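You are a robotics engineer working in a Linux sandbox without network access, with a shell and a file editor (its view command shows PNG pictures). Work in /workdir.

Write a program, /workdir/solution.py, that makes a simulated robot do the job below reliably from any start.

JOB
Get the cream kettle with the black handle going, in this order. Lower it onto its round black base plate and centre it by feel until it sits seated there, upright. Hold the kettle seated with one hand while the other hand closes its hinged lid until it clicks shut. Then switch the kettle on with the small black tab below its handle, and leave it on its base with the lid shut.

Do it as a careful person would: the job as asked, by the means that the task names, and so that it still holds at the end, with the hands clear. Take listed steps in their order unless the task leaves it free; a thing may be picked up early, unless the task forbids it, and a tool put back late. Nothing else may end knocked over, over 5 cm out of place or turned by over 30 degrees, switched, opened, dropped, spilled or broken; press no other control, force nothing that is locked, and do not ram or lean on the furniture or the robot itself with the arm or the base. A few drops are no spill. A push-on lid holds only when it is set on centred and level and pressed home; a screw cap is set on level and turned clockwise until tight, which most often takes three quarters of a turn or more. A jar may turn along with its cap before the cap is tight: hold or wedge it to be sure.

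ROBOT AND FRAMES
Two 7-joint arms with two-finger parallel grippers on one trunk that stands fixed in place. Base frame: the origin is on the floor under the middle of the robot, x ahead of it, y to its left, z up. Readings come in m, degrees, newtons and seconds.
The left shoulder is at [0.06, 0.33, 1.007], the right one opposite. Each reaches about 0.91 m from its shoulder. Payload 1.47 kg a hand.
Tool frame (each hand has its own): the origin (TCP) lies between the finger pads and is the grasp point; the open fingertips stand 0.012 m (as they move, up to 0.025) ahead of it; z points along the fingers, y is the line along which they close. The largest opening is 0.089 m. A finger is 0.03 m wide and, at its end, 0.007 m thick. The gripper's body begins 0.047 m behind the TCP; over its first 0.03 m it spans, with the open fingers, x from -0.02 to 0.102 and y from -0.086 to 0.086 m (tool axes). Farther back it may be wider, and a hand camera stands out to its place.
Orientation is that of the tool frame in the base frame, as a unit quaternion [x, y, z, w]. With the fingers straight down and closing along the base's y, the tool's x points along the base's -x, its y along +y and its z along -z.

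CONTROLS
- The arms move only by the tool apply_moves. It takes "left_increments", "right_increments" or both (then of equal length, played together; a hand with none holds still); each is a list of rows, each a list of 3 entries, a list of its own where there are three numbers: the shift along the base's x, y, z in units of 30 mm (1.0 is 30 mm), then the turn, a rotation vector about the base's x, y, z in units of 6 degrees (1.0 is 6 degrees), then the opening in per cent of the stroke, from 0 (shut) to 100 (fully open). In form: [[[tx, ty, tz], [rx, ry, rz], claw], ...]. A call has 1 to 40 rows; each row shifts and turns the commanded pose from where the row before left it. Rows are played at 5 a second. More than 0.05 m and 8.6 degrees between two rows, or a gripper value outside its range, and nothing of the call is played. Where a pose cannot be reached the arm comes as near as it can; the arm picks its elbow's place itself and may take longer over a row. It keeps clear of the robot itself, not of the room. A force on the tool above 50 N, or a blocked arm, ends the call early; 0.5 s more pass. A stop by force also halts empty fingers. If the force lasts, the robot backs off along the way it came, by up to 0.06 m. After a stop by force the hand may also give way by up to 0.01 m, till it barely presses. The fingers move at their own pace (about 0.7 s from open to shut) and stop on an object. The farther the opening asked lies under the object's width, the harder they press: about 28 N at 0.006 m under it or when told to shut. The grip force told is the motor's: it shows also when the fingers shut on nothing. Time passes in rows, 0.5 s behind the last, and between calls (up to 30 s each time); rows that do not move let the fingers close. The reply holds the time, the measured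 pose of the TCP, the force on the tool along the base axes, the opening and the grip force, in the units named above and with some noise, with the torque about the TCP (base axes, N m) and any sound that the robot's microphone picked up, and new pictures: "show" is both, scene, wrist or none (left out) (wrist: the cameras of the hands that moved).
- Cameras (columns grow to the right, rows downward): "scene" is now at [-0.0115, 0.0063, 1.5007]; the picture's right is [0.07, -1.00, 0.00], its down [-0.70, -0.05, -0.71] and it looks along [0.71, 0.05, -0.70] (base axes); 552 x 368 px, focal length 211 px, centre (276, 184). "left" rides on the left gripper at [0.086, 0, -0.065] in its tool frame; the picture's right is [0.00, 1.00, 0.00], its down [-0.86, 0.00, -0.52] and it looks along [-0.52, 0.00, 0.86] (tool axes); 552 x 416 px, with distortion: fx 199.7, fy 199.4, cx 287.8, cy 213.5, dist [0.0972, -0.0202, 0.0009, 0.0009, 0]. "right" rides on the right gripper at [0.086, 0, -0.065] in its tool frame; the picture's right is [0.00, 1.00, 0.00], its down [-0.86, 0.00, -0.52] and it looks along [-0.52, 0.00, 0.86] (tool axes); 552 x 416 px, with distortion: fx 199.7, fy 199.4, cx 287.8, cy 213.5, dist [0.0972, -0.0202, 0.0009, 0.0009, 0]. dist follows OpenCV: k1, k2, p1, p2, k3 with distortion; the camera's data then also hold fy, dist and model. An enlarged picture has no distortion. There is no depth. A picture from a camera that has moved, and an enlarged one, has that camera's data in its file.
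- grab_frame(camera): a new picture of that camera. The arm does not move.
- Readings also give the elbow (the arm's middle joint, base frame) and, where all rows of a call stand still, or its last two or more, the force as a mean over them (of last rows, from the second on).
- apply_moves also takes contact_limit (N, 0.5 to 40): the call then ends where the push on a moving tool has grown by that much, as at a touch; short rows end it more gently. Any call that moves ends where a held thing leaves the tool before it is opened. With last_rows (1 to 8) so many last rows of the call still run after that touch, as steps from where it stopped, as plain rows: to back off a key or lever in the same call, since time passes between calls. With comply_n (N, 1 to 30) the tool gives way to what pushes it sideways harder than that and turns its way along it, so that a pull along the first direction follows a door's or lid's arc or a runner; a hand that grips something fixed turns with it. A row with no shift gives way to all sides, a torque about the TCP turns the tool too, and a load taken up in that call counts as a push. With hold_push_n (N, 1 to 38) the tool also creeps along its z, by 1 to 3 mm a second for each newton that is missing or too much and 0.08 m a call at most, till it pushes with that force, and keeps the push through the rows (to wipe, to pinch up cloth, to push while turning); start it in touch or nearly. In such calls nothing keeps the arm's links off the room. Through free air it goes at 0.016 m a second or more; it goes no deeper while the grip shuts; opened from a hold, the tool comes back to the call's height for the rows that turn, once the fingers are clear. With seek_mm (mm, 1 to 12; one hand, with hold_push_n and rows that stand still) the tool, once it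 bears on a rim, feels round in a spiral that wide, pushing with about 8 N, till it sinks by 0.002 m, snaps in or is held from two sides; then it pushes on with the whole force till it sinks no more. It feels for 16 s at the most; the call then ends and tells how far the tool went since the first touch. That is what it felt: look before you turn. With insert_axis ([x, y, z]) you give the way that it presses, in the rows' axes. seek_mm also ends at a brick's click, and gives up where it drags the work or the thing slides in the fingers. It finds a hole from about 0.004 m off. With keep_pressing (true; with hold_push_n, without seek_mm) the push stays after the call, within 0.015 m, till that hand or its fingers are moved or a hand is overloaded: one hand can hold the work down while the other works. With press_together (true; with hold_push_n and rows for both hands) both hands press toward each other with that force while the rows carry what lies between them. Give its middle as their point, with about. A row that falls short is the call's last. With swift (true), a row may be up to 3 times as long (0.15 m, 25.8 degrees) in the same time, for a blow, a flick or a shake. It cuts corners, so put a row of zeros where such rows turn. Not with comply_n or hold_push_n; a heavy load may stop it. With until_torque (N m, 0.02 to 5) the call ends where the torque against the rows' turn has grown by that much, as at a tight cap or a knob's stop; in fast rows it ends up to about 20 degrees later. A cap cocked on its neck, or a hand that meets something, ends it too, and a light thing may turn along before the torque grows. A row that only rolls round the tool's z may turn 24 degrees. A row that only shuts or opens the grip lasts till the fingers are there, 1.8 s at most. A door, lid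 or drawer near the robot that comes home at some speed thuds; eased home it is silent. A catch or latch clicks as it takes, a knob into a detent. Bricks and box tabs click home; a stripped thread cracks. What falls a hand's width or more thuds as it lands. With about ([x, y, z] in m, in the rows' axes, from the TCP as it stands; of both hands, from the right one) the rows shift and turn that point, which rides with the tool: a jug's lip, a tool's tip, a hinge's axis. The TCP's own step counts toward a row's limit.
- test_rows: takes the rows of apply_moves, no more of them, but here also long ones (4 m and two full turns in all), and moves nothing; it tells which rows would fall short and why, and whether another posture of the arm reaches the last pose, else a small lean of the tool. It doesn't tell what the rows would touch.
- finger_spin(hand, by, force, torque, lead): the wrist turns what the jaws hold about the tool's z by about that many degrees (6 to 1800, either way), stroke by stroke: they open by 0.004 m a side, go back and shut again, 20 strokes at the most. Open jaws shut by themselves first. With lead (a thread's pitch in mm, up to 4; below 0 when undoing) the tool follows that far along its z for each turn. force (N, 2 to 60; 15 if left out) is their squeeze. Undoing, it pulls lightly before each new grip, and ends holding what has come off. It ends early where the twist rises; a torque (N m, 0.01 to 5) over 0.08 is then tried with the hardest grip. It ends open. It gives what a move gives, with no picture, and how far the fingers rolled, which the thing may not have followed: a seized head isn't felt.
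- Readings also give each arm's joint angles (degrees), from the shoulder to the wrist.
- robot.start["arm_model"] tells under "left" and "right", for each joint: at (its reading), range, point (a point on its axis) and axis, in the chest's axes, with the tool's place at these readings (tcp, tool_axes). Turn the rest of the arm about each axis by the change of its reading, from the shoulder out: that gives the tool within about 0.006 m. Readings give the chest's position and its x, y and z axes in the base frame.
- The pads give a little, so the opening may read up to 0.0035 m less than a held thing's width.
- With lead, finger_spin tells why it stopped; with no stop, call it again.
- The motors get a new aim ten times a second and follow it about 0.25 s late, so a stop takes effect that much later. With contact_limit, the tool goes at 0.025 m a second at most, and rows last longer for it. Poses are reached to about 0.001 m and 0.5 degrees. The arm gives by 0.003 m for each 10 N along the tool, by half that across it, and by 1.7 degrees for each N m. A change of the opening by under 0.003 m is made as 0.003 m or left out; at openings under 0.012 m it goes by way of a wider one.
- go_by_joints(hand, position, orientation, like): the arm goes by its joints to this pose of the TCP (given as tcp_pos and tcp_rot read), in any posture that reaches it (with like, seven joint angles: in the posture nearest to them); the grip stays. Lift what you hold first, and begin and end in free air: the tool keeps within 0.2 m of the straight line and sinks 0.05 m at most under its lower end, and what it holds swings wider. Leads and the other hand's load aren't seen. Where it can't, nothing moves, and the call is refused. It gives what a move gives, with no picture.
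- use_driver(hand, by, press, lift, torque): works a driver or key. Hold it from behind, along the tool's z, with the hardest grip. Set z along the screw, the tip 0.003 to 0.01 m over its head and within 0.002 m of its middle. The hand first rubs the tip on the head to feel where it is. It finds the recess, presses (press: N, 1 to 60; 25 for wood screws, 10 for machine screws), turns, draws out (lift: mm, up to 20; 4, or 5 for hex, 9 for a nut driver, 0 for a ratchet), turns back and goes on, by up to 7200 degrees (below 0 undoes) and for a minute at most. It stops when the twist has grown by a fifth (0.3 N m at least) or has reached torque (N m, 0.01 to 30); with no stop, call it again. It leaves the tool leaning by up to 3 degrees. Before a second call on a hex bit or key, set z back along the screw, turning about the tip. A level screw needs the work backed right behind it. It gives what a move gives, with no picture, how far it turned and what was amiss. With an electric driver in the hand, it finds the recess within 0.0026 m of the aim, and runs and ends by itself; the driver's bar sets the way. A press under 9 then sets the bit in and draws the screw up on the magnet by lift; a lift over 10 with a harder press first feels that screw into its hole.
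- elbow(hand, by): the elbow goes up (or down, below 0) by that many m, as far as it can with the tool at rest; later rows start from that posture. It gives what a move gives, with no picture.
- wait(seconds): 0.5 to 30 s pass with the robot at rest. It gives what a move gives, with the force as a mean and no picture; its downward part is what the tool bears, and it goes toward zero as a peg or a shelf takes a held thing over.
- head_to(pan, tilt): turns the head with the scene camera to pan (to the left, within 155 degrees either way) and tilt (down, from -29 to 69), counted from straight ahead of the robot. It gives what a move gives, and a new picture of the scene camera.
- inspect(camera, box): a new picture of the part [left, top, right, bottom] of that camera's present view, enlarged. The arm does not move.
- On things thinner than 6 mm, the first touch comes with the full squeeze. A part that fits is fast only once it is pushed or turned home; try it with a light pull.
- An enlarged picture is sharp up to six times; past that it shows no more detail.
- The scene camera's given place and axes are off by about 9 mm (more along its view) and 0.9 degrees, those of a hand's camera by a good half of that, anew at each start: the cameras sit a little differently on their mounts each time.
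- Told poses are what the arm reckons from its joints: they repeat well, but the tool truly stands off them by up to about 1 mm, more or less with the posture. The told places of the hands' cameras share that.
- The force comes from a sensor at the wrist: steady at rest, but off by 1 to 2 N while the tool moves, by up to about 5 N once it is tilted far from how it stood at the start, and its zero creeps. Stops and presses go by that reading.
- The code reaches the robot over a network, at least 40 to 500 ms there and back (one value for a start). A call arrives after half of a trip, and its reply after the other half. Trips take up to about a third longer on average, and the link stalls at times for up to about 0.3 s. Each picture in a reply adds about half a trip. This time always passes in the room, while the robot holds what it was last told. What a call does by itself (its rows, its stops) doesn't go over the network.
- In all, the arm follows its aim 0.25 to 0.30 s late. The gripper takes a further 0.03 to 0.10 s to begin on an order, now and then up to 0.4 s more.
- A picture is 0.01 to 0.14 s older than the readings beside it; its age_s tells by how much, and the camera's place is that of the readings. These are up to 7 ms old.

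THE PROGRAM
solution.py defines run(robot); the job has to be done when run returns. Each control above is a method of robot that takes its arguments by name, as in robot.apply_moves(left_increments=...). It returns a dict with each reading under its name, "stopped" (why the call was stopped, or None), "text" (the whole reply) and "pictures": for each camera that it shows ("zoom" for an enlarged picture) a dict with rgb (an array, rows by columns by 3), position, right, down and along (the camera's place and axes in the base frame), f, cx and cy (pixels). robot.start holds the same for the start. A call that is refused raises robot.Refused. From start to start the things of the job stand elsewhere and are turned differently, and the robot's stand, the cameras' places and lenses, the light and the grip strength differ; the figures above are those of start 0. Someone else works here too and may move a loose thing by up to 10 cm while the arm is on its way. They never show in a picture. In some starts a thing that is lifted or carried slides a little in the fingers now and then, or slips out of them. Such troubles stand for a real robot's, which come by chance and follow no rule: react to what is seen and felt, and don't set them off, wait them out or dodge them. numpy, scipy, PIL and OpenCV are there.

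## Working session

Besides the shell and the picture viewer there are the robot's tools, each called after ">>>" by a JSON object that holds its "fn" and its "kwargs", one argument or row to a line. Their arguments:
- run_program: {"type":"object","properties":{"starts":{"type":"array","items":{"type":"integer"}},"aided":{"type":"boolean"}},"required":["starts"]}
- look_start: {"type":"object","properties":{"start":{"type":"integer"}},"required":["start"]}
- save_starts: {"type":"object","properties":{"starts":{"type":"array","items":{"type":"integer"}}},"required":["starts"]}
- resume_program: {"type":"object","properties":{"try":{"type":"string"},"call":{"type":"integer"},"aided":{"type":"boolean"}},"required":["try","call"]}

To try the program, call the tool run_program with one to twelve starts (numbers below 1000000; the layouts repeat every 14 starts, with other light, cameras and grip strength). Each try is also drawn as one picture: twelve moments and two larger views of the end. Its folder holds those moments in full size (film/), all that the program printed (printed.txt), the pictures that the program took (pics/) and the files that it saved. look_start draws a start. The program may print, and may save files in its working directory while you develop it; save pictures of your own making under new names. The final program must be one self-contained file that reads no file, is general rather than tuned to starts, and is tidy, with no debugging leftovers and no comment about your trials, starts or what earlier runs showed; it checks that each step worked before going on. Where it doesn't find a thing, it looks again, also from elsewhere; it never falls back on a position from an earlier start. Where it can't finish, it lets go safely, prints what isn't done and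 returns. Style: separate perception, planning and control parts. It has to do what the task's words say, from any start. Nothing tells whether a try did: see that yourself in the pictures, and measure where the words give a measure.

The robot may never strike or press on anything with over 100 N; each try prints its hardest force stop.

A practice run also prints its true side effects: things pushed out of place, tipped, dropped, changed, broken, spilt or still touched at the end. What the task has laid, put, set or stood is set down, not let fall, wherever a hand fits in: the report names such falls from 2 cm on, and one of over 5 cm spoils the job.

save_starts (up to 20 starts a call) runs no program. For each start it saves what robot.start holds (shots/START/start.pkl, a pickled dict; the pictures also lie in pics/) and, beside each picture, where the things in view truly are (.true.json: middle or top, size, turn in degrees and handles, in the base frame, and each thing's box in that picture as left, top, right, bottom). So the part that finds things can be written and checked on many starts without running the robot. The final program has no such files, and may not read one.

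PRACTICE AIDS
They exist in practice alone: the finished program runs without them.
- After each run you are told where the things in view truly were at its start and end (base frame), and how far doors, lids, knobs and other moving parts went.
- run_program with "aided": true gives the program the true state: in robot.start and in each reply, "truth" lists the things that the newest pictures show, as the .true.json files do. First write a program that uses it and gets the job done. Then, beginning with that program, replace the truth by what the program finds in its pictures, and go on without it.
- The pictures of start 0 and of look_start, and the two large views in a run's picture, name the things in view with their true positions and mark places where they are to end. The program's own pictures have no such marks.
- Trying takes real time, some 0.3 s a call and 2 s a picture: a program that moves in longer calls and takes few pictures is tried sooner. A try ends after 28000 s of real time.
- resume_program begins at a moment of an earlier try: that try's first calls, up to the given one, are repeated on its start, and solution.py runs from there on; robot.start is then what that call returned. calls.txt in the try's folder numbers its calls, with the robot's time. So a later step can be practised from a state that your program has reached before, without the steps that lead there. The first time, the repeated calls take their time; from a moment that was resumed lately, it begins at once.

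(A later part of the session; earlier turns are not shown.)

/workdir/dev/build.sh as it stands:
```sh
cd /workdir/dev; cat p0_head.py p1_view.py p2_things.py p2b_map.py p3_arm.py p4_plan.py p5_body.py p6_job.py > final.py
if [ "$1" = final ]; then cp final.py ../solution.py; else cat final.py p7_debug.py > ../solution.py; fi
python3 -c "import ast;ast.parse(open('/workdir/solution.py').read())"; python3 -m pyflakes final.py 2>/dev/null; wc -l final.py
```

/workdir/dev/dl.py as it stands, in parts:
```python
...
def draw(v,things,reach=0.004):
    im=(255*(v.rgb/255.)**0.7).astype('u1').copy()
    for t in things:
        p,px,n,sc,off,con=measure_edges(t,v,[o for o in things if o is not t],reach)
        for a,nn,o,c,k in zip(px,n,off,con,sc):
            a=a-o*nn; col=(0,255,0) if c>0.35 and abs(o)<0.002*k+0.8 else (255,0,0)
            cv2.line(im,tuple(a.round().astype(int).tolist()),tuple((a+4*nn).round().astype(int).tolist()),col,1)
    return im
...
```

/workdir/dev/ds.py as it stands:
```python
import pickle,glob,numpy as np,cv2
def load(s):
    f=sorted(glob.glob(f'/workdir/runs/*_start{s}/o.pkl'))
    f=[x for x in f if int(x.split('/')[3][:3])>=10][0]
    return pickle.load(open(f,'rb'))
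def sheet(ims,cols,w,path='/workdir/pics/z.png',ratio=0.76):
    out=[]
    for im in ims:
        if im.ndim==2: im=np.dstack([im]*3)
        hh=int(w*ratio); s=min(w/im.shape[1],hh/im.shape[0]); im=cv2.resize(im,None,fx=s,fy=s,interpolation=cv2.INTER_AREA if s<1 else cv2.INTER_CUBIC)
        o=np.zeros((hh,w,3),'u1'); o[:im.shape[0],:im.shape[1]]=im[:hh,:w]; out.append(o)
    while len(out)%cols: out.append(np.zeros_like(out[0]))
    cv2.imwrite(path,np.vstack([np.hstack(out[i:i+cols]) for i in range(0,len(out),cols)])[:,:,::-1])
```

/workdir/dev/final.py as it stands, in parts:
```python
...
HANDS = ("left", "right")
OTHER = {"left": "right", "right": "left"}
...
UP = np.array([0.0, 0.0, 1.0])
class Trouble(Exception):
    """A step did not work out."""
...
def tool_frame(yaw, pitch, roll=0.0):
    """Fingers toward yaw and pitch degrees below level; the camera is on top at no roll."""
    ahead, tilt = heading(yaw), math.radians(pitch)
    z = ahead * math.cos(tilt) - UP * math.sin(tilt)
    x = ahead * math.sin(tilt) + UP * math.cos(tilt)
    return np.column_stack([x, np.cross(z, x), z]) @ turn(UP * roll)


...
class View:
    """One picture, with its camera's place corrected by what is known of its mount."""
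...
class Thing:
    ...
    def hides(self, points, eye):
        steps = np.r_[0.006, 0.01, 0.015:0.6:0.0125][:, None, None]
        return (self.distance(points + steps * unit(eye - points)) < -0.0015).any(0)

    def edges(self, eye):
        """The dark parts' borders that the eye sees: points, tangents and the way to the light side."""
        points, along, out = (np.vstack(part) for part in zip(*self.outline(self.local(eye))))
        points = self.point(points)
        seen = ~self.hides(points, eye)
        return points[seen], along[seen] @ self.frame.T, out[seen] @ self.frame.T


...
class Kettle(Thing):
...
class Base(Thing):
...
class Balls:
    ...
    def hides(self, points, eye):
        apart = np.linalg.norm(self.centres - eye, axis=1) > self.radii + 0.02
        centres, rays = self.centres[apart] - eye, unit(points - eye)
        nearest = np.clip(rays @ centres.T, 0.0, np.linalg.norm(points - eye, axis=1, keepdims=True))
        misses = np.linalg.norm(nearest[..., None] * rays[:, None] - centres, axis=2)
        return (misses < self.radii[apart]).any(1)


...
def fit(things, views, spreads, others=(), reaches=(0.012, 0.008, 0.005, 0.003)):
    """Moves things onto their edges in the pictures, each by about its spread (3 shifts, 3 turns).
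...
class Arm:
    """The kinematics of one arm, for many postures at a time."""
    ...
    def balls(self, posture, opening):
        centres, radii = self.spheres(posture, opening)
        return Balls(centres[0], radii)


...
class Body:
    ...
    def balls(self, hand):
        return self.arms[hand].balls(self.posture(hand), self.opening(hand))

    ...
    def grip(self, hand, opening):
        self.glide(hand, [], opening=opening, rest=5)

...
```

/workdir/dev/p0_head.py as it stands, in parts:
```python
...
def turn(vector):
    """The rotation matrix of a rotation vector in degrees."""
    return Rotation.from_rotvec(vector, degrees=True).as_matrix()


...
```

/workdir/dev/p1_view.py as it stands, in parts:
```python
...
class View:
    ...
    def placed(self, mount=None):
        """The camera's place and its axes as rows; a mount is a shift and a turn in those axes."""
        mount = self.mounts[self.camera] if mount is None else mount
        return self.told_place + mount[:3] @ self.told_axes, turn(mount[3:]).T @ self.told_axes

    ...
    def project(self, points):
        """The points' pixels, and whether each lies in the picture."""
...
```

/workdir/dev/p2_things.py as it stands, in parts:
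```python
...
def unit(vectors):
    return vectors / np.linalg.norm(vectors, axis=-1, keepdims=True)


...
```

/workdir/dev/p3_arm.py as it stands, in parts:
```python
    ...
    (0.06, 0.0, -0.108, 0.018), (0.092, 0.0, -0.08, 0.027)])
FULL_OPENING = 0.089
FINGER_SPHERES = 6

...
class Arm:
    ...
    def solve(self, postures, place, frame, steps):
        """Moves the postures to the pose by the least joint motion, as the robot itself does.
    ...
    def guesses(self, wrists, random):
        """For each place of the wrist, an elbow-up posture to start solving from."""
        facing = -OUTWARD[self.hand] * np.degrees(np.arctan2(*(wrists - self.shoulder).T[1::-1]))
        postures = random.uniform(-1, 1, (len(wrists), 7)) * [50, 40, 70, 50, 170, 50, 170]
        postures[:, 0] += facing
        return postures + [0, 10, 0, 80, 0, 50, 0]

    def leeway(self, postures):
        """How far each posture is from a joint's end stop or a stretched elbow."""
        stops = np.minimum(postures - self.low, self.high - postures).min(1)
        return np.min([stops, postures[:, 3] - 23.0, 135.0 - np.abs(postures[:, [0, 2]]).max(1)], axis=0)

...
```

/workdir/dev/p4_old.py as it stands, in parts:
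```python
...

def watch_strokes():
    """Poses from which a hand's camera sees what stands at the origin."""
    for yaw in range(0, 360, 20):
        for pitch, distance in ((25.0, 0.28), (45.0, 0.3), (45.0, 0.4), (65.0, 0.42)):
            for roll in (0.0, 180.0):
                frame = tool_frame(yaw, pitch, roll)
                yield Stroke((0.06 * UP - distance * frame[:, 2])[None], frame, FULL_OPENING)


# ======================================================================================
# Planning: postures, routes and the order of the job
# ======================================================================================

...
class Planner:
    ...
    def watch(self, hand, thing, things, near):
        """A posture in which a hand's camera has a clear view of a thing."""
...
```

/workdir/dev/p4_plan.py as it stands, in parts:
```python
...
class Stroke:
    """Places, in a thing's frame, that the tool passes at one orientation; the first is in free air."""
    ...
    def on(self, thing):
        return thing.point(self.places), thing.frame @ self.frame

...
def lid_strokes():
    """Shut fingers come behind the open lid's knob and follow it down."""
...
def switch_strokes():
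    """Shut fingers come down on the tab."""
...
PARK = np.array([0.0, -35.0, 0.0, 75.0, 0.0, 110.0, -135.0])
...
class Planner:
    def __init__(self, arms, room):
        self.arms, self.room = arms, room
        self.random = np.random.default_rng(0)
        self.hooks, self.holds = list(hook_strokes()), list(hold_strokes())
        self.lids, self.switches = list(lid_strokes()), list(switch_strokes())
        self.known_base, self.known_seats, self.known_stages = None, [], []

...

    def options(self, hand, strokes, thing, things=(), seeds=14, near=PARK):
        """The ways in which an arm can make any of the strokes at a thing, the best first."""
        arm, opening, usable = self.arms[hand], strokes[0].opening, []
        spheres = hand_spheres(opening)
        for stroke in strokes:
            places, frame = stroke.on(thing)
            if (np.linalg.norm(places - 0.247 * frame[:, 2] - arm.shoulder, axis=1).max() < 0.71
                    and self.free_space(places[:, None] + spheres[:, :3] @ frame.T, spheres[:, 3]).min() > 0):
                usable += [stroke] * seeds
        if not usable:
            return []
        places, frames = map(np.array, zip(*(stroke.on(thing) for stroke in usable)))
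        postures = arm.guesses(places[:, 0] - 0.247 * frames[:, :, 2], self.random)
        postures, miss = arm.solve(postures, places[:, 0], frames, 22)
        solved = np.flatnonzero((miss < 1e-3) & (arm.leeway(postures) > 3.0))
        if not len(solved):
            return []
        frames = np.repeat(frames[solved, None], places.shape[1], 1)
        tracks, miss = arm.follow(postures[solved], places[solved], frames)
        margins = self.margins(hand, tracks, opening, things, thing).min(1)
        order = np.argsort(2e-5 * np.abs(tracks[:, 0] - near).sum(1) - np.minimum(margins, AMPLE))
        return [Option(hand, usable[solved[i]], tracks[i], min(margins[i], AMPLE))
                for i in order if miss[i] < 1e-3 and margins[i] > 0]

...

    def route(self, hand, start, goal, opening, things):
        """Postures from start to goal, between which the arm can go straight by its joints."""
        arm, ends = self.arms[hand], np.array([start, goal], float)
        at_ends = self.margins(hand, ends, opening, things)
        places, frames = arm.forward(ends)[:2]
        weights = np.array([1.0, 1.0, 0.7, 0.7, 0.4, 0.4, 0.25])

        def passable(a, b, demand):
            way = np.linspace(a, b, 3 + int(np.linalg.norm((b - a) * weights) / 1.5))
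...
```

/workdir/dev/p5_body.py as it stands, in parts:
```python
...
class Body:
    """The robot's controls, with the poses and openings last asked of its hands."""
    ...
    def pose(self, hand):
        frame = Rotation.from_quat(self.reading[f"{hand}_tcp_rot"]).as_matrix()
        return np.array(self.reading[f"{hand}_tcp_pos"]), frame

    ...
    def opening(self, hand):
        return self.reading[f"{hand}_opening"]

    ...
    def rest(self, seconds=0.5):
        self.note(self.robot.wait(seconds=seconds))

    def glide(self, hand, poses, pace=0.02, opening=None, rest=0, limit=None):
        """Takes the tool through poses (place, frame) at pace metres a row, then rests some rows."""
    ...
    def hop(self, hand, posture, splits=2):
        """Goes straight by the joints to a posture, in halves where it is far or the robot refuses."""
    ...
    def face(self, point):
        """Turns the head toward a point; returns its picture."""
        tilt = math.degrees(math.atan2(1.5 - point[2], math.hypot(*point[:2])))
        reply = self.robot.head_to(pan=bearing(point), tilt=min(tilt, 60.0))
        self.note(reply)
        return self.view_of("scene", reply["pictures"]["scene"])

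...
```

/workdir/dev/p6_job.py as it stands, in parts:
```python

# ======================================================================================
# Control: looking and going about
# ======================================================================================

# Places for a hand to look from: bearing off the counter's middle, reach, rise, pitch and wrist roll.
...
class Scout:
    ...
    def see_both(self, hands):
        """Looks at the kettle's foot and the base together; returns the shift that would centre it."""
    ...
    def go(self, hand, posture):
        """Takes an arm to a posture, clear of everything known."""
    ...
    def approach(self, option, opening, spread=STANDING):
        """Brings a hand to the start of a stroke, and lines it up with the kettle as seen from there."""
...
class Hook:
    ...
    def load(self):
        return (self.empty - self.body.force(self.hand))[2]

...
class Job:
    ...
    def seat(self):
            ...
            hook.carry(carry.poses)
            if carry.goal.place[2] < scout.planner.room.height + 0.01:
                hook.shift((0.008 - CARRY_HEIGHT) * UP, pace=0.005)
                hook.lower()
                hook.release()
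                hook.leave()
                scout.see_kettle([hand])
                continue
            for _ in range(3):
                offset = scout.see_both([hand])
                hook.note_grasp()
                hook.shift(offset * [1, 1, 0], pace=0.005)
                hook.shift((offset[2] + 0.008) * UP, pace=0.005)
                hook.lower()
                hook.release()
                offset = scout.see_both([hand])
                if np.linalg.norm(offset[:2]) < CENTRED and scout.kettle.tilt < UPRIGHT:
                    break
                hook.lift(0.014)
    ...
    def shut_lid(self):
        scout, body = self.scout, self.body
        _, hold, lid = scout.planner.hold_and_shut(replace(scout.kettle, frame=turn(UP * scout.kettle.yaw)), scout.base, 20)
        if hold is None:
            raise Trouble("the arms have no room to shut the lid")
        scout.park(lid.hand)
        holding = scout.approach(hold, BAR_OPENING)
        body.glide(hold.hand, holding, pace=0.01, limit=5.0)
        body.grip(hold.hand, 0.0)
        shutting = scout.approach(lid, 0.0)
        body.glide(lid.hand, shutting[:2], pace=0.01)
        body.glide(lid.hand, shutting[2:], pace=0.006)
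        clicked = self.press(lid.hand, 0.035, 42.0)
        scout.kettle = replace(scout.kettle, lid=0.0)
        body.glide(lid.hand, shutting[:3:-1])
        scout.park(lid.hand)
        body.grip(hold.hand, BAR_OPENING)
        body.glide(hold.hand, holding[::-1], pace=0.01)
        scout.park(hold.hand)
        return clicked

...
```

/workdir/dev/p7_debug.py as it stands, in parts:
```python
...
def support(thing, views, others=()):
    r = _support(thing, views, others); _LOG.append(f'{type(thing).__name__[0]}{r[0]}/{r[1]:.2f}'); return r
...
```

>>> {"fn": "run_program", "kwargs": {
  "starts": [4],
  "aided": true
}}

```text
start 4: the program ran to its end; ended at 112 s after 58 calls; force stops 0; side effects: kettle is still touched; picture: runs/013_start4/film.png
truly, at the start (base frame, m): kettle middle [0.492, 0.017, 0.958], turned -84.0 degrees; kettle base top [0.586, 0.257, 0.877], turned 96.0 degrees; kettle lid middle [0.494, -0.005, 1.116], turned to 82.0 degrees (shut 0.0, open 82.0); kettle switch middle [0.398, -0.018, 0.882], turned to 0.0 degrees (shut 0.0, open 14.0); microwave power dial middle [0.51, 0.427, 1.054], turned to 180.0 degrees (shut 0.0, open 180.0); microwave timer dial middle [0.51, 0.427, 0.957], turned to 0.0 degrees (shut 0.0, open 300.0)
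truly, at the end (base frame, m): kettle middle [0.597, 0.225, 0.986], turned -82.0 degrees; kettle lid middle [0.601, 0.206, 1.145], turned to 81.8 degrees (shut 0.0, open 82.0); kettle base middle [0.586, 0.257, 0.871], turned 96.0 degrees; mug middle [0.85, 0.282, 0.907], turned -90.0 degrees; coffee jug middle [0.691, -0.22, 0.966], turned 180.0 degrees; coffee machine middle [0.752, -0.22, 1.007], turned -90.0 degrees; coffee machine lid middle [0.758, -0.219, 1.166], turned to -0.0 degrees (shut 0.0, open 100.0)
truly, parts that move: kettle lid turns from 0 (shut) to 82 (open) degrees: 82 at the start, 81.8 to 82 on the way, 81.8 at the end; kettle switch turns from 0 (shut) to 14 (open) degrees: 0 at the start, 0 to 0 on the way, 0 at the end; microwave power dial turns from 0 (shut) to 180 (open) degrees: 180 at the start, 180 to 180 on the way, 180 at the end; microwave timer dial turns from 0 (shut) to 300 (open) degrees: 0 at the start, 0 to 0 on the way, 0 at the end; coffee machine lid turns from 0 (shut) to 100 (open) degrees: -0 at the start, -0 to -0 on the way, -0 at the end; coffee machine switch turns from -7 (shut) to 7 (open) degrees: -7 at the start, -7 to -7 on the way, -7 at the end
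[2 t3] go left [   0.  -35.    0.   75.    0.  110. -135.] off 1 
[3 t5] go right [   0.  -35.    0.   75.    0.  110. -135.] off 1 
[34 t55] survey K [487.6  47.5 856.6] yaw -84.0 tilt 0.0 B [588.4 258.1 856.7] | errK [-1.1 -0.9 -3.4] -0.0 tilt 0 errB [ 2.4  1.1 -3.3] true off [ -97.3 -208.7    0. ] lid 82.0 sw 0.0 sup B268/0.67 B184/0.41 B110/0.24 B91/0.27 (15s)
[34 t55] next_carry left m 24 -> [588.4 258.1 873.7] -80 (7s)
[34 t55] go right [   0.  -35.    0.   75.    0.  110. -135.] off 1 
   [36] REFUSED go_by_joints it found no way there; nothing moved
   [38] REFUSED go_by_joints it found no way there; nothing moved
[42 t88] go left [  12.   33.   65.  132. -116.  107.   50.] off 3 
[45 t89] see_kettle K [486.9  47.4 858.6] yaw -83.0 tilt 0.2 B [588.4 258.1 856.7] | errK [-1.8 -0.9 -1.4] 1.0 tilt 0 errB [ 2.4  1.1 -3.3] true off [ -97.3 -208.7    0. ] lid 82.0 sw 0.0 sup K152/0.84 
[47 t94] enter F [0. 0. 0.] T [-0.01, -0.03, -0.13] q [  10.   32.   57.  127. -122.   98.   48.] gap 1.3 
[50 t101] lift F [  0.1  -0.3 -14.2] T [-0.99, -0.31, -0.1] q [   8.   26.   59.  126. -119.   94.   42.] gap 3.1 
[53 t102] see_kettle K [486.2  46.1 889.6] yaw -82.3 tilt 0.3 B [588.4 258.1 856.7] | errK [-3.5 -0.3  0.6] 1.7 tilt 1 errB [ 2.4  1.1 -3.3] true off [ -96.3 -210.7   29. ] lid 81.8 sw 0.0 sup K81/0.71 
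[54 t103] level F [  0.1  -0.3 -14.3] T [-0.99, -0.3, -0.1] q [   8.   26.   59.  126. -119.   94.   42.] gap 3.0 
[55 t111] carry F [  0.2  -0.4 -14.1] T [-0.98, -0.33, -0.05] q [ -20.    7.   50.  138. -136.   65.   57.] gap 3.0 
[58 t112] see_both TROUBLE the kettle or its base is not where it should be
Traceback (most recent call last):
  File "solution.py", line 1602, in run
    try: _run(_tap)
         ~~~~^^^^^^
  File "solution.py", line 1522, in run
    job.seat()
    ~~~~~~~~^^
  File "solution.py", line 1459, in seat
    offset = scout.see_both([hand])
  File "solution.py", line 1566, in g
    try: r = f(self, *a, **kw)
             ~^^^^^^^^^^^^^^^^
  File "solution.py", line 1272, in see_both
    raise Moved("the kettle or its base is not where it should be")
<run_path>.Moved: the kettle or its base is not where it should be

[58 t112] end
```

```bash
cd /workdir/dev; cat > sh.py <<'E'
exec(open('dl.py').read())
from PIL import Image
def shots(run):
    D=pickle.load(open(glob.glob(f'/workdir/runs/{run}*/shots.pkl')[0],'rb')); arms={a:Arm(D['start'],a) for a in HANDS}; out=[]
    for S in D['shots']:
        bl=[arms[h].balls(*S['q'][h]) for h in HANDS]; V=[]
        for cam,pic in S['views']:
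            v=View(cam,pic,S['mounts'],bl); v.rgb=pic['rgb']; V.append(v)
        n=len(V)//2
        out.append(dict(n=S['n'],whole=V[:n],close=V[n:],K=Kettle(*S['K']),B=Base(S['B']),true=S['true']))
    return out
def tile(ims,path='/workdir/pics/z.png',cols=2):
    h=max(i.shape[0] for i in ims); w=max(i.shape[1] for i in ims); rows=-(-len(ims)//cols)
    o=np.zeros((rows*h,cols*w,3),'u1')
    for k,i in enumerate(ims): o[k//cols*h:k//cols*h+i.shape[0],k%cols*w:k%cols*w+i.shape[1]]=i
    Image.fromarray(o).save(path)
E
cat > t20.py <<'E'
exec(open('sh.py').read())
S=shots(sys.argv[1]); ims=[]
for i in map(int,sys.argv[2:]):
    s=S[i]; (K,B),sv=fit([s['K'],s['B']],s['close'],[(0.006,0.006,0.006,3,3,5),(0.005,0.005,0.001,.1,.1,0)])
    print(s['n'],K.place*1000,K.yaw,K.tilt,B.place*1000,s['true'],[support(K,[v],[B]) for v in sv],[support(B,[v],[K]) for v in sv])
    ims+=[draw(v,[K,B]) for v in sv]
tile(ims)
E
python3 t20.py 013 0 2
```

```text
45 [487.03  48.37 859.24] -82.78877387441965 0.7930864783540434 [587.74 257.54 856.66] (array([0.49, 0.05, 0.86]), -84.0, 0, array([0.59, 0.26, 0.86])) [(np.int64(91), np.float64(0.7844827586206896)), (np.int64(56), np.float64(0.875))] [(np.int64(13), np.float64(0.8125)), (0, 0.0)]
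58 [589.66 256.67 887.55] -80.2559689578261 0.7294490592644273 [588.39 258.14 856.7 ] (array([0.59, 0.26, 0.89]), -82.0, 1, array([0.59, 0.26, 0.86])) [(np.int64(45), np.float64(0.7377049180327869)), (np.int64(19), np.float64(0.59375))] [(0, 0.0), (np.int64(0), np.float64(0.0))]
```

View /workdir/pics/z.png

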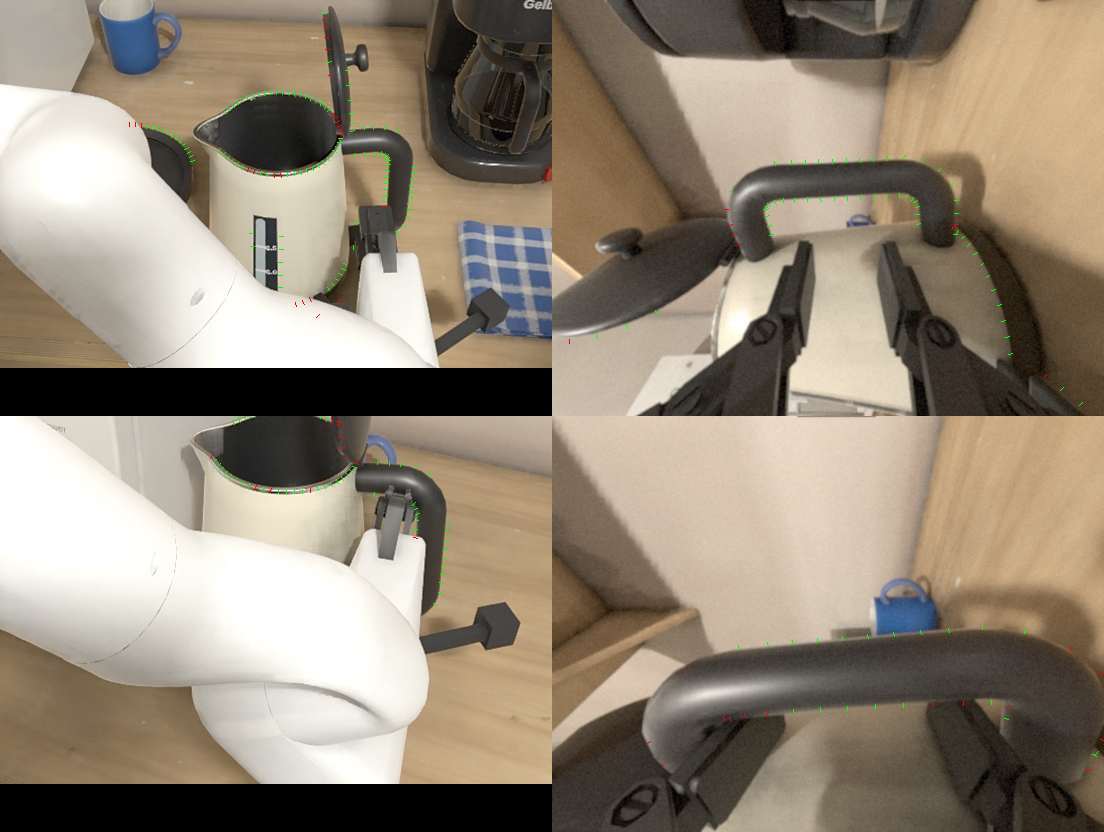

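```bash
cd /workdir/dev; python3 - <<'E'
s=open('p4_plan.py').read()
s=s.replace('''

# ======================================================================================
# Planning: postures''','''

def watch_strokes():
    """Poses from which a hand's camera looks at what stands at the origin."""
    for yaw, roll in product(range(0, 360, 20), (0.0, 180.0)):
        for pitch, distance in ((15.0, 0.24), (30.0, 0.25), (45.0, 0.29), (30.0, 0.35), (45.0, 0.4), (62.0, 0.42)):
            frame = tool_frame(yaw, pitch, roll)
            yield Stroke((0.06 * UP - distance * frame[:, 2])[None], frame, FULL_OPENING)


# ======================================================================================
# Planning: postures''')
s=s.replace('''        self.lids, self.switches = list(lid_strokes()), list(switch_strokes())
''','''        self.lids, self.switches, self.watches = list(lid_strokes()), list(switch_strokes()), list(watch_strokes())
''')
s=s.replace('''    def route(self''','''    def watch(self, hand, kettle, base, things):
        """The posture in which a hand's camera sees most of the base's edge and the kettle's foot."""
        def sight(option):
            places, frame = option.stroke.on(Thing(base.place))
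            eye = places[0] + frame @ HAND_CAMERA
            counts = []
            for thing, other in ((base, kettle), (kettle, base)):
                points = thing.edges(eye)[0]
                points = points[points[:, 2] < thing.place[2] + 0.03]
                counts.append(np.sum(~np.any([blocker.hides(points, eye) for blocker in (other, *things)], axis=0)))
            return counts[0] * counts[1] / np.linalg.norm(eye - base.place) * option.margin

        firsts = {}
        for option in self.options(hand, self.watches, Thing(base.place), [kettle, base, *things], 6, touching=False):
            firsts.setdefault(id(option.stroke), option)
        if not firsts:
            raise Trouble(f"the {hand} hand has no place to look from")
        return max(firsts.values(), key=sight).postures[0]

    def route(self''')
s=s.replace('''seeds=14, near=PARK):''','''seeds=14, touching=True):''').replace('''opening, things, thing).min(1)''','''opening, things, thing if touching else None).min(1)''').replace("tracks[:, 0] - near","tracks[:, 0] - PARK")
open('p4_plan.py','w').write(s)
s=open('p3_arm.py').read()
s=s.replace("FULL_OPENING = 0.089\n","HAND_CAMERA = np.array([0.086, 0.0, -0.065])\nFULL_OPENING = 0.089\n"); open('p3_arm.py','w').write(s)
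s=open('p6_job.py').read()
s=s.replace('''            for _ in range(3):
                offset = scout.see_both([hand])
''','''            scout.go(OTHER[hand], scout.planner.watch(OTHER[hand], scout.kettle, scout.base, [body.balls(hand)]))
            for _ in range(3):
                offset = scout.see_both(HANDS)
''').replace("scout.see_both([hand])","scout.see_both(HANDS)")
s=s.replace('''        shutting = scout.approach(lid, 0.0)
''','''        body.grip(lid.hand, 0.0)
        scout.go(lid.hand, lid.postures[0])
        places, frame = lid.stroke.on(scout.kettle)
        shutting = [(place, frame) for place in places]
''')
open('p6_job.py','w').write(s)
E
bash build.sh; tail -5 ../runs/013_start4/calls.txt | cut -c1-150
```

```text
1556 final.py
52 103.1 s apply_moves
53 110.7 s apply_moves
54 112.0 s head_to
55 112.2 s grab_frame
56 112.3 s inspect
```

>>> {"fn": "run_program", "kwargs": {
  "starts": [4],
  "aided": true
}}

```text
start 4: the program ran to its end; ended at 249 s after 152 calls; force stops 0; side effects: none; picture: runs/014_start4/film.png
truly, at the start (base frame, m): kettle middle [0.492, 0.017, 0.958], turned -84.0 degrees; kettle base top [0.586, 0.257, 0.877], turned 96.0 degrees; kettle lid middle [0.494, -0.005, 1.116], turned to 82.0 degrees (shut 0.0, open 82.0); kettle switch middle [0.398, -0.018, 0.882], turned to 0.0 degrees (shut 0.0, open 14.0); microwave power dial middle [0.51, 0.427, 1.054], turned to 180.0 degrees (shut 0.0, open 180.0); microwave timer dial middle [0.51, 0.427, 0.957], turned to 0.0 degrees (shut 0.0, open 300.0)
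truly, at the end (base frame, m): kettle middle [0.599, 0.232, 0.974], turned -71.0 degrees; kettle lid middle [0.591, 0.259, 1.075], turned to -0.0 degrees (shut 0.0, open 82.0); kettle switch middle [0.517, 0.179, 0.889], turned to 14.0 degrees (shut 0.0, open 14.0); microwave power dial middle [0.51, 0.427, 1.054], turned to 180.0 degrees (shut 0.0, open 180.0)
truly, parts that move: kettle lid turns from 0 (shut) to 82 (open) degrees: 82 at the start, -0 to 82 on the way, -0 at the end; kettle switch turns from 0 (shut) to 14 (open) degrees: 0 at the start, 0 to 14 on the way, 14 at the end; microwave power dial turns from 0 (shut) to 180 (open) degrees: 180 at the start, 180 to 180 on the way, 180 at the end; microwave timer dial turns from 0 (shut) to 300 (open) degrees: 0 at the start, 0 to 0 on the way, 0 at the end; coffee machine lid turns from 0 (shut) to 100 (open) degrees: -0 at the start, -0 to -0 on the way, -0 at the end; coffee machine switch turns from -7 (shut) to 7 (open) degrees: -7 at the start, -7 to -7 on the way, -7 at the end; microwave door turns from 0 (shut) to 100 (open) degrees: 0 at the start, 0 to 0 on the way, 0 at the end

[98 t158] see_kettle K [588.9 263.  876.3] yaw -70.6 tilt 0.9 B [586.3 260.  856.6] | errK [-0.9  1.2  0.3] 0.4 tilt 0 errB [-0.7  0.  -3.4] true off [ 2.7  1.8 16. ] lid 81.8 sw 0.0 sup K105/0.77 
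[104 t170] go right [ 21.  25.  17.  60.  23.  55. -41.] off 1 
         r [ 580.7  259.1 1144. ] aim 1143.9 F [ 0.5 -0.3 -0.1]
         r [ 580.5  259.  1142. ] aim 1141.9 F [ 1.1 -0.6  0.3]
         r [ 580.8  259.  1140.2] aim 1139.9 F [ 0.5 -0.6 -0.2]
         r [ 580.7  259.2 1138.2] aim 1137.9 F [ 0.6 -0.5  0.1]
         r [ 580.5  259.1 1136.4] aim 1135.9 F [ 0.7 -0.6  0.3]
         r [ 580.6  259.3 1134.4] aim 1133.9 F [ 0.4 -0.4  0.1]
         r [ 580.8  259.3 1132.1] aim 1131.9 F [ 0.6 -0.6  0. ]
         r [ 580.6  259.1 1131.5] aim 1129.9 F [ 0.9 -0.1  1.9]
         r [ 580.6  258.8 1131.3] aim 1127.9 F [1.  0.7 4.1]
         r [ 580.6  258.9 1131.2] aim 1125.9 F [ 0.9 -0.   4.9]
         r [ 580.5  258.9 1131. ] aim 1123.9 F [1.1 0.1 6.5]
         r [ 580.4  258.9 1130.8] aim 1121.9 F [1.3 0.4 8.2]
         r [ 580.3  258.9 1130.6] aim 1119.9 F [1.3 0.5 9.8]
         r [ 580.2  258.9 1130.2] aim 1117.9 F [ 1.2  0.4 11.1]
         r [ 580.2  258.9 1130.1] aim 1115.9 F [ 1.4  1.8 11.8]
   [123] heard click
         r [ 580.   259.7 1127.9] aim 1113.9 F [ 1.7  2.4 12.2]
[123 t199] press True right [ 580.   259.7 1127.9] F [ 1.7  2.4 12.2] 
[126 t205] go right [   0.  -35.    0.   75.    0.  110. -135.] off 1 
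[131 t218] go left [   0.  -35.    0.   75.    0.  110. -135.] off 1 
True
[134 t224] go left [   1.  -32.   22.  157.  121.   17. -117.] off 1 
[137 t225] see_kettle K [589.3 262.4 873.9] yaw -70.3 tilt 0.8 B [586.3 260.  856.6] | errK [ 0.6  0.6 -2.1] 0.7 tilt 0 errB [-0.7  0.  -3.4] true off [ 1.7  1.8 16. ] lid -0.0 sw 0.0 sup K130/0.93 
         l [504.  183.4 935.8] aim 936.1 F [-1.2  0.8 -0.2]
         l [504.  183.2 934.2] aim 934.1 F [-1.2  0.9  0.1]
         l [504.1 183.3 931.9] aim 932.1 F [-1.   0.9 -0.1]
         l [504.  183.3 930. ] aim 930.1 F [-0.9  0.9  0. ]
         l [504.1 183.5 928.1] aim 928.1 F [-0.9  0.7  0.1]
         l [504.  183.2 926. ] aim 926.1 F [-1.1  1.   0.4]
         l [504.2 183.2 925.6] aim 924.1 F [-1.9  1.5  3.4]
         l [504.6 183.  925.4] aim 922.1 F [-3.3  1.9  5.8]
   [149] heard click
         l [504.5 183.1 920.2] aim 920.1 F [-0.9  1.1  0.7]
[149 t241] press True left [504.5 183.1 920.2] F [-0.9  1.1  0.7] 
[152 t248] go left [   0.  -35.    0.   75.    0.  110. -135.] off 1 
True
[152 t248] end
```

```bash
cd /workdir; head -70 runs/014_start4/printed.txt | cut -c1-260
```

```text
[2 t3] go left [   0.  -35.    0.   75.    0.  110. -135.] off 1 
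[3 t5] go right [   0.  -35.    0.   75.    0.  110. -135.] off 1 
[34 t54] survey K [487.8  47.5 856. ] yaw -84.1 tilt 0.0 B [588.8 258.3 856.2] | errK [-0.9 -0.9 -4. ] -0.1 tilt 0 errB [ 2.8  1.3 -3.8] true off [ -97.3 -208.7    0. ] lid 82.0 sw 0.0 sup B271/0.67 B188/0.42 B128/0.27 B98/0.30 (15s)
[34 t54] next_carry left m 24 -> [588.8 258.3 873.2] -80 (7s)
[34 t54] go right [   0.  -35.    0.   75.    0.  110. -135.] off 1 
   [36] REFUSED go_by_joints it found no way there; nothing moved
   [38] REFUSED go_by_joints it found no way there; nothing moved
[42 t86] go left [  22.   25.   53.  131. -111.  100.   53.] off 2 
[45 t87] see_kettle K [486.6  47.7 858.6] yaw -83.1 tilt 0.2 B [588.8 258.3 856.2] | errK [-2.1 -0.7 -1.4] 0.9 tilt 0 errB [ 2.8  1.3 -3.8] true off [ -97.3 -208.7    0. ] lid 82.0 sw 0.0 sup K157/0.85 
[47 t93] enter F [0. 0. 0.] T [-0.01, -0.06, -0.09] q [  20.   26.   45.  126. -117.   92.   52.] gap 0.5 
[50 t99] lift F [ -0.2  -0.1 -14. ] T [-0.97, -0.28, -0.06] q [  19.   20.   46.  126. -114.   88.   45.] gap 3.5 
[53 t100] see_kettle K [489.7  47.2 892.4] yaw -84.0 tilt 1.6 B [588.8 258.3 856.2] | errK [-3.7  0.8  2.4] 3.0 tilt 1 errB [ 2.8  1.3 -3.8] true off [ -92.6 -210.5   30. ] lid 81.8 sw 0.0 sup K84/0.73 
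[54 t102] level F [ -0.   -0.1 -13.9] T [-0.99, -0.24, -0.08] q [  19.   20.   46.  126. -114.   88.   46.] gap 3.7 
[55 t109] carry F [-0.3  0.7 -9.6] T [-0.24, -0.15, -0.13] q [  -0.    7.   31.  137. -133.   65.   57.] gap 3.0 
[58 t116] go right [ 49.  -4. -33. 118.  68.  55.  79.] off 5 
[63 t117] see_both K [584.5 250.3 877.4] yaw -73.3 tilt 0.8 B [587.1 261.1 856.5] | errK [-0.3 -1.8 -1.6] -0.3 tilt 2 errB [ 0.1  1.1 -3.5] true off [-2.2 -7.9 19. ] lid 81.8 sw 0.0 sup K130/0.79 B35/0.80 
         l [ 615.4  177.1 1004.1] aim 1005.6 F [-1.4  0.8 -9.5]
         l [ 615.1  177.6 1002.7] aim 1004.1 F [-1.  -0.9 -7.3]
         l [ 615.6  177.2 1001.2] aim 1002.6 F [-1.   0.2 -7.7]
         l [615.3 176.5 999.8] aim 1001.1 F [-0.9 -0.1 -7.4]
         l [615.6 176.1 998.9] aim 999.6 F [-0.8 -0.4 -6.6]
         l [615.4 176.1 996.3] aim 998.1 F [-0.4 -1.1 -6. ]
         l [615.7 175.8 995.4] aim 996.6 F [-1.1  0.3 -5.4]
         l [615.4 176.  994.8] aim 995.1 F [-1.8  1.1 -4.2]
         l [615.8 175.7 994.1] aim 993.6 F [-2.   1.5 -1.8]
[75 t132] lower F [-1.1  0.9 -1.4] T [-0.12, -0.11, -0.08] q [  -1.    8.   30.  138. -135.   66.   58.] gap 1.8 
[77 t136] release F [ 0.1  0.1 -0.3] T [0.02, -0.1, -0.12] q [  -2.   14.   35.  134. -129.   74.   58.] gap 1.5 
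[82 t137] see_both K [587.8 262.6 875.1] yaw -70.4 tilt 1.0 B [586.1 260.4 856.5] | errK [-1.9  0.8 -0.9] 0.6 tilt 0 errB [-0.9  0.4 -3.5] true off [ 2.7  1.8 16. ] lid 81.8 sw 0.0 sup K134/0.82 B25/0.64 
[83 t141] leave F [ 0.1 -0.1 -0.1] T [0.01, -0.07, -0.1] q [   3.    8.   39.  140. -116.   78.   58.] gap 1.5 
[88 t142] see_both K [589.3 262.7 875. ] yaw -70.6 tilt 0.9 B [586.3 260.  856.6] | errK [-0.4  0.9 -1. ] 0.4 tilt 0 errB [-0.7  0.  -3.4] true off [ 2.7  1.8 16. ] lid 81.8 sw 0.0 sup K177/0.84 B34/0.79 
[91 t150] go right [   0.  -35.    0.   75.    0.  110. -135.] off 1 
[95 t156] go left [ 43.  50.  10.  74. -82. 114. 127.] off 2 
[98 t158] see_kettle K [588.9 263.  876.3] yaw -70.6 tilt 0.9 B [586.3 260.  856.6] | errK [-0.9  1.2  0.3] 0.4 tilt 0 errB [-0.7  0.  -3.4] true off [ 2.7  1.8 16. ] lid 81.8 sw 0.0 sup K105/0.77 
[104 t170] go right [ 21.  25.  17.  60.  23.  55. -41.] off 1 
         r [ 580.7  259.1 1144. ] aim 1143.9 F [ 0.5 -0.3 -0.1]
         r [ 580.5  259.  1142. ] aim 1141.9 F [ 1.1 -0.6  0.3]
         r [ 580.8  259.  1140.2] aim 1139.9 F [ 0.5 -0.6 -0.2]
         r [ 580.7  259.2 1138.2] aim 1137.9 F [ 0.6 -0.5  0.1]
         r [ 580.5  259.1 1136.4] aim 1135.9 F [ 0.7 -0.6  0.3]
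         r [ 580.6  259.3 1134.4] aim 1133.9 F [ 0.4 -0.4  0.1]
         r [ 580.8  259.3 1132.1] aim 1131.9 F [ 0.6 -0.6  0. ]
         r [ 580.6  259.1 1131.5] aim 1129.9 F [ 0.9 -0.1  1.9]
         r [ 580.6  258.8 1131.3] aim 1127.9 F [1.  0.7 4.1]
         r [ 580.6  258.9 1131.2] aim 1125.9 F [ 0.9 -0.   4.9]
         r [ 580.5  258.9 1131. ] aim 1123.9 F [1.1 0.1 6.5]
         r [ 580.4  258.9 1130.8] aim 1121.9 F [1.3 0.4 8.2]
         r [ 580.3  258.9 1130.6] aim 1119.9 F [1.3 0.5 9.8]
         r [ 580.2  258.9 1130.2] aim 1117.9 F [ 1.2  0.4 11.1]
         r [ 580.2  258.9 1130.1] aim 1115.9 F [ 1.4  1.8 11.8]
   [123] heard click
         r [ 580.   259.7 1127.9] aim 1113.9 F [ 1.7  2.4 12.2]
[123 t199] press True right [ 580.   259.7 1127.9] F [ 1.7  2.4 12.2] 
[126 t205] go right [   0.  -35.    0.   75.    0.  110. -135.] off 1 
[131 t218] go left [   0.  -35.    0.   75.    0.  110. -135.] off 1 
True
[134 t224] go left [   1.  -32.   22.  157.  121.   17. -117.] off 1 
[137 t225] see_kettle K [589.3 262.4 873.9] yaw -70.3 tilt 0.8 B [586.3 260.  856.6] | errK [ 0.6  0.6 -2.1] 0.7 tilt 0 errB [-0.7  0.  -3.4] true off [ 1.7  1.8 16. ] lid -0.0 sw 0.0 sup K130/0.93 
         l [504.  183.4 935.8] aim 936.1 F [-1.2  0.8 -0.2]
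         l [504.  183.2 934.2] aim 934.1 F [-1.2  0.9  0.1]
         l [504.1 183.3 931.9] aim 932.1 F [-1.   0.9 -0.1]
         l [504.  183.3 930. ] aim 930.1 F [-0.9  0.9  0. ]
         l [504.1 183.5 928.1] aim 928.1 F [-0.9  0.7  0.1]
         l [504.  183.2 926. ] aim 926.1 F [-1.1  1.   0.4]
         l [504.2 183.2 925.6] aim 924.1 F [-1.9  1.5  3.4]
         l [504.6 183.  925.4] aim 922.1 F [-3.3  1.9  5.8]
   [149] heard click
         l [504.5 183.1 920.2] aim 920.1 F [-0.9  1.1  0.7]
[149 t241] press True left [504.5 183.1 920.2] F [-0.9  1.1  0.7] 
[152 t248] go left [   0.  -35.    0.   75.    0.  110. -135.] off 1 
True
```

View /workdir/runs/014_start4/film.png

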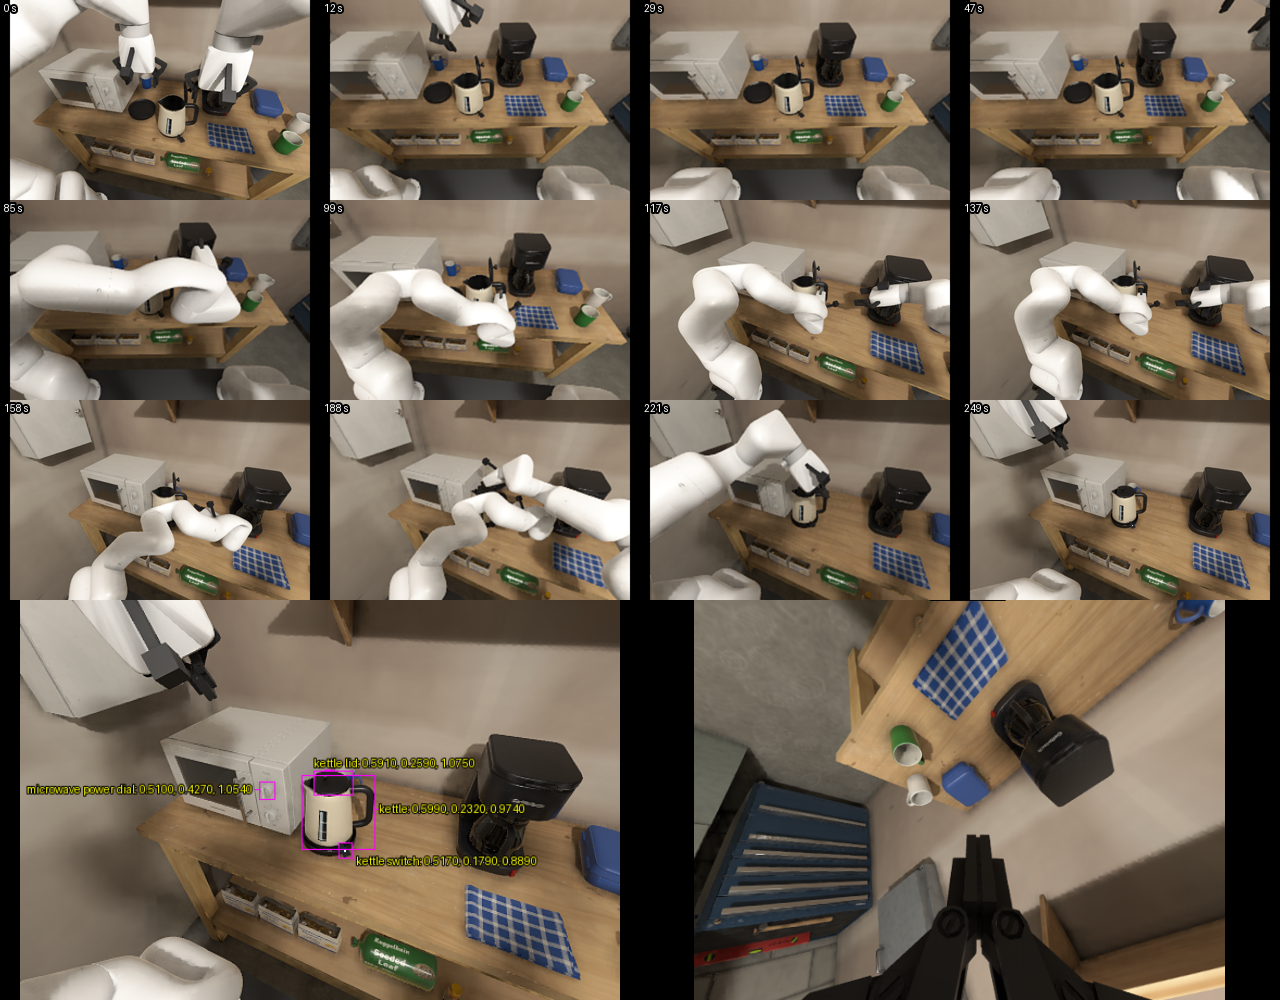

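```bash
cd /workdir/dev; cat > t21.py <<'E'
exec(open('sh.py').read())
S=shots(sys.argv[1]); ims=[]
for a in sys.argv[2:]:
    i,k=a.split(':'); s=S[int(i)]; v=(s['whole'] if k[0]=='w' else s['close'])[int(k[1:])]; print(a,s['n'],v.camera); ims.append((255*(v.rgb/255.)**0.6).astype('u1'))
tile(ims)
E
python3 t21.py 014 1:w1 2:w1 2:c2 3:c2
```

```text
1:w1 53 left
2:w1 63 left
2:c2 63 right
3:c2 82 right
```

View /workdir/pics/z.png

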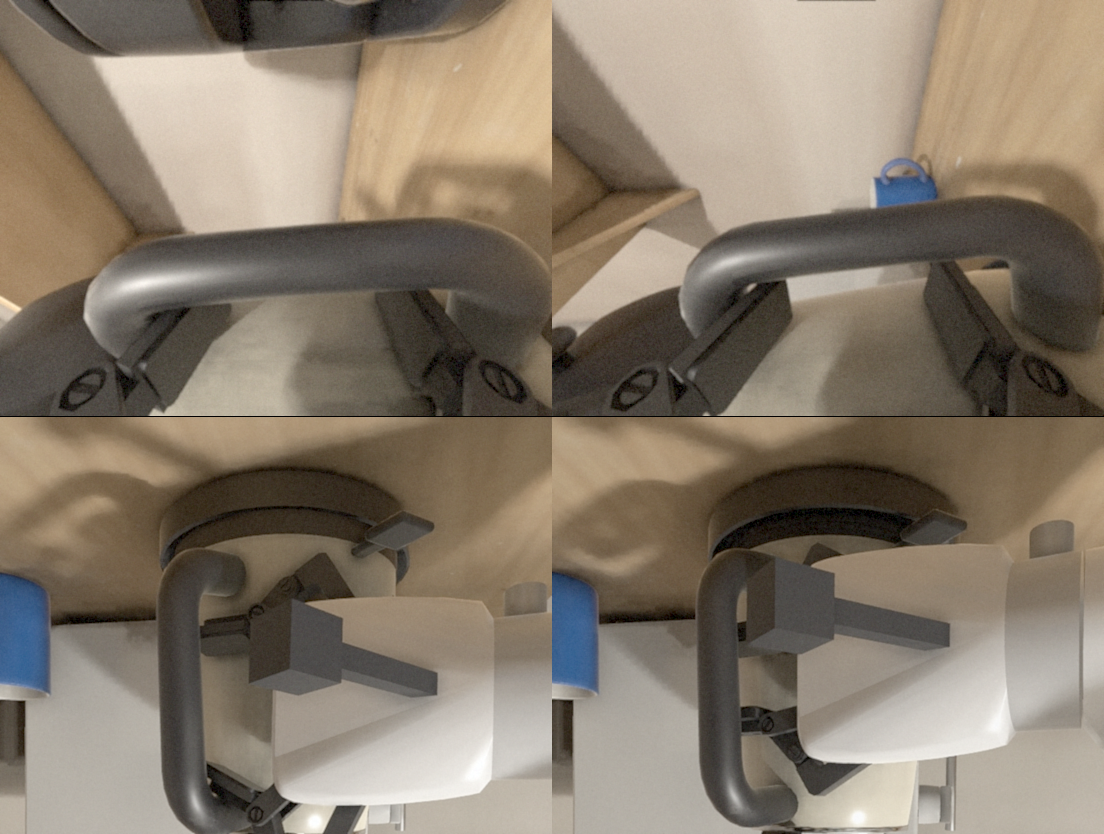

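```bash
cd /workdir/dev; cat > e10.py <<'E'

import pickle
def run(robot):
    b=Body(robot); out=[]
    b.hop('left',PARK); b.hop('right',PARK)
    P=np.array([0.42,0.0,1.3])
    Fl=tool_frame(-90,0,0)   # left fingers point right, camera on top
    arm=b.arms['left']; r=np.random.default_rng(0)
    def best(h,p,F):
        a=b.arms[h]; q,m=a.solve(a.guesses(np.tile(p-0.247*F[:,2],(200,1)),r),p,F,30); ok=(m<1e-3)&(a.leeway(q)>10); q=q[ok]; return q[np.abs(q-PARK).sum(1).argmin()]
    b.hop('left',best('left',P,tool_frame(-90,0,90)))
    for op in (0.089,0.075,0.036):
        b.grip('left',op); b.rest()
        v=b.face(P); pix,_=v.project(P)
        z=robot.inspect(camera='scene',box=[int(pix[0]-60),int(pix[1]-50),int(pix[0]+50),int(pix[1]+50)])['pictures']['zoom']
        out.append((z,b.pose('left'),b.opening('left')))
        if op==0.089:
            eye=v.placed()[0]; x=unit(P-eye); zz=np.array([0,-1.0,0]); x=unit(x-zz*(x@zz)); F=np.column_stack([x,np.cross(zz,x),zz])
            if (b.pose('left')[1][:,0]@x)<0: F=F@turn(UP*180)
            b.glide('left',[(P,F)]); b.rest()
            z=robot.inspect(camera='scene',box=[int(pix[0]-60),int(pix[1]-50),int(pix[0]+50),int(pix[1]+50)])['pictures']['zoom']
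            out.append((z,b.pose('left'),b.opening('left')))
    pickle.dump(out,open('o.pkl','wb'))
E
cat p0_head.py p1_view.py p2_things.py p2b_map.py p3_arm.py p4_plan.py p5_body.py e10.py > ../solution.py
```

```text
(no output)
```

>>> {"fn": "run_program", "kwargs": {
  "starts": [4],
  "aided": true
}}

```text
start 4: the program ran to its end; ended at 30 s after 23 calls; force stops 0; side effects: none; picture: runs/015_start4/film.png
truly, at the start (base frame, m): kettle middle [0.492, 0.017, 0.958], turned -84.0 degrees; kettle base top [0.586, 0.257, 0.877], turned 96.0 degrees; kettle lid middle [0.494, -0.005, 1.116], turned to 82.0 degrees (shut 0.0, open 82.0); kettle switch middle [0.398, -0.018, 0.882], turned to 0.0 degrees (shut 0.0, open 14.0); microwave power dial middle [0.51, 0.427, 1.054], turned to 180.0 degrees (shut 0.0, open 180.0); microwave timer dial middle [0.51, 0.427, 0.957], turned to 0.0 degrees (shut 0.0, open 300.0)
truly, at the end (base frame, m): kettle middle [0.492, 0.017, 0.958], turned -84.0 degrees; kettle base top [0.586, 0.257, 0.877], turned 96.0 degrees; kettle lid middle [0.494, -0.005, 1.116], turned to 82.0 degrees (shut 0.0, open 82.0); kettle switch middle [0.398, -0.018, 0.882], turned to 0.0 degrees (shut 0.0, open 14.0); coffee machine lid middle [0.758, -0.219, 1.166], turned to -0.0 degrees (shut 0.0, open 100.0)
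truly, parts that move: kettle lid turns from 0 (shut) to 82 (open) degrees: 82 at the start, 82 to 82 on the way, 82 at the end; kettle switch turns from 0 (shut) to 14 (open) degrees: 0 at the start, 0 to 0 on the way, 0 at the end; microwave power dial turns from 0 (shut) to 180 (open) degrees: 180 at the start, 180 to 180 on the way, 180 at the end; microwave timer dial turns from 0 (shut) to 300 (open) degrees: 0 at the start, 0 to 0 on the way, 0 at the end; coffee machine lid turns from 0 (shut) to 100 (open) degrees: -0 at the start, -0 to -0 on the way, -0 at the end
```

```bash
cd /workdir/dev; cat > t22.py <<'E'
exec(open('sh.py').read())
O=pickle.load(open('/workdir/runs/015_start4/o.pkl','rb')); ims=[]
for z,(p,F),op in O[1:3]:
    v=View('scene',z,{'scene':np.zeros(6)}); k=6000
    ys=np.arange(-0.1,0.1,1/5000); zs=np.arange(-0.08,0.03,1/5000)
    G=p+ys[:,None,None]*F[:,1]+zs[None,:,None]*F[:,2]
    px=v.project(G)[0].astype(np.float32); im=cv2.remap((255*(z['rgb']/255.)**0.55).astype('u1'),px[...,0],px[...,1],cv2.INTER_LINEAR)
    for a in range(0,im.shape[1],50): im[::4,a]=(255,0,0) if a!=400 else (0,0,255)
    for a in range(0,im.shape[0],50): im[a,::4]=(255,0,0) if a!=500 else (0,0,255)
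    ims.append(im); print(op)
tile(ims)
E
python3 t22.py
```

```text
0.0888
0.0748
```

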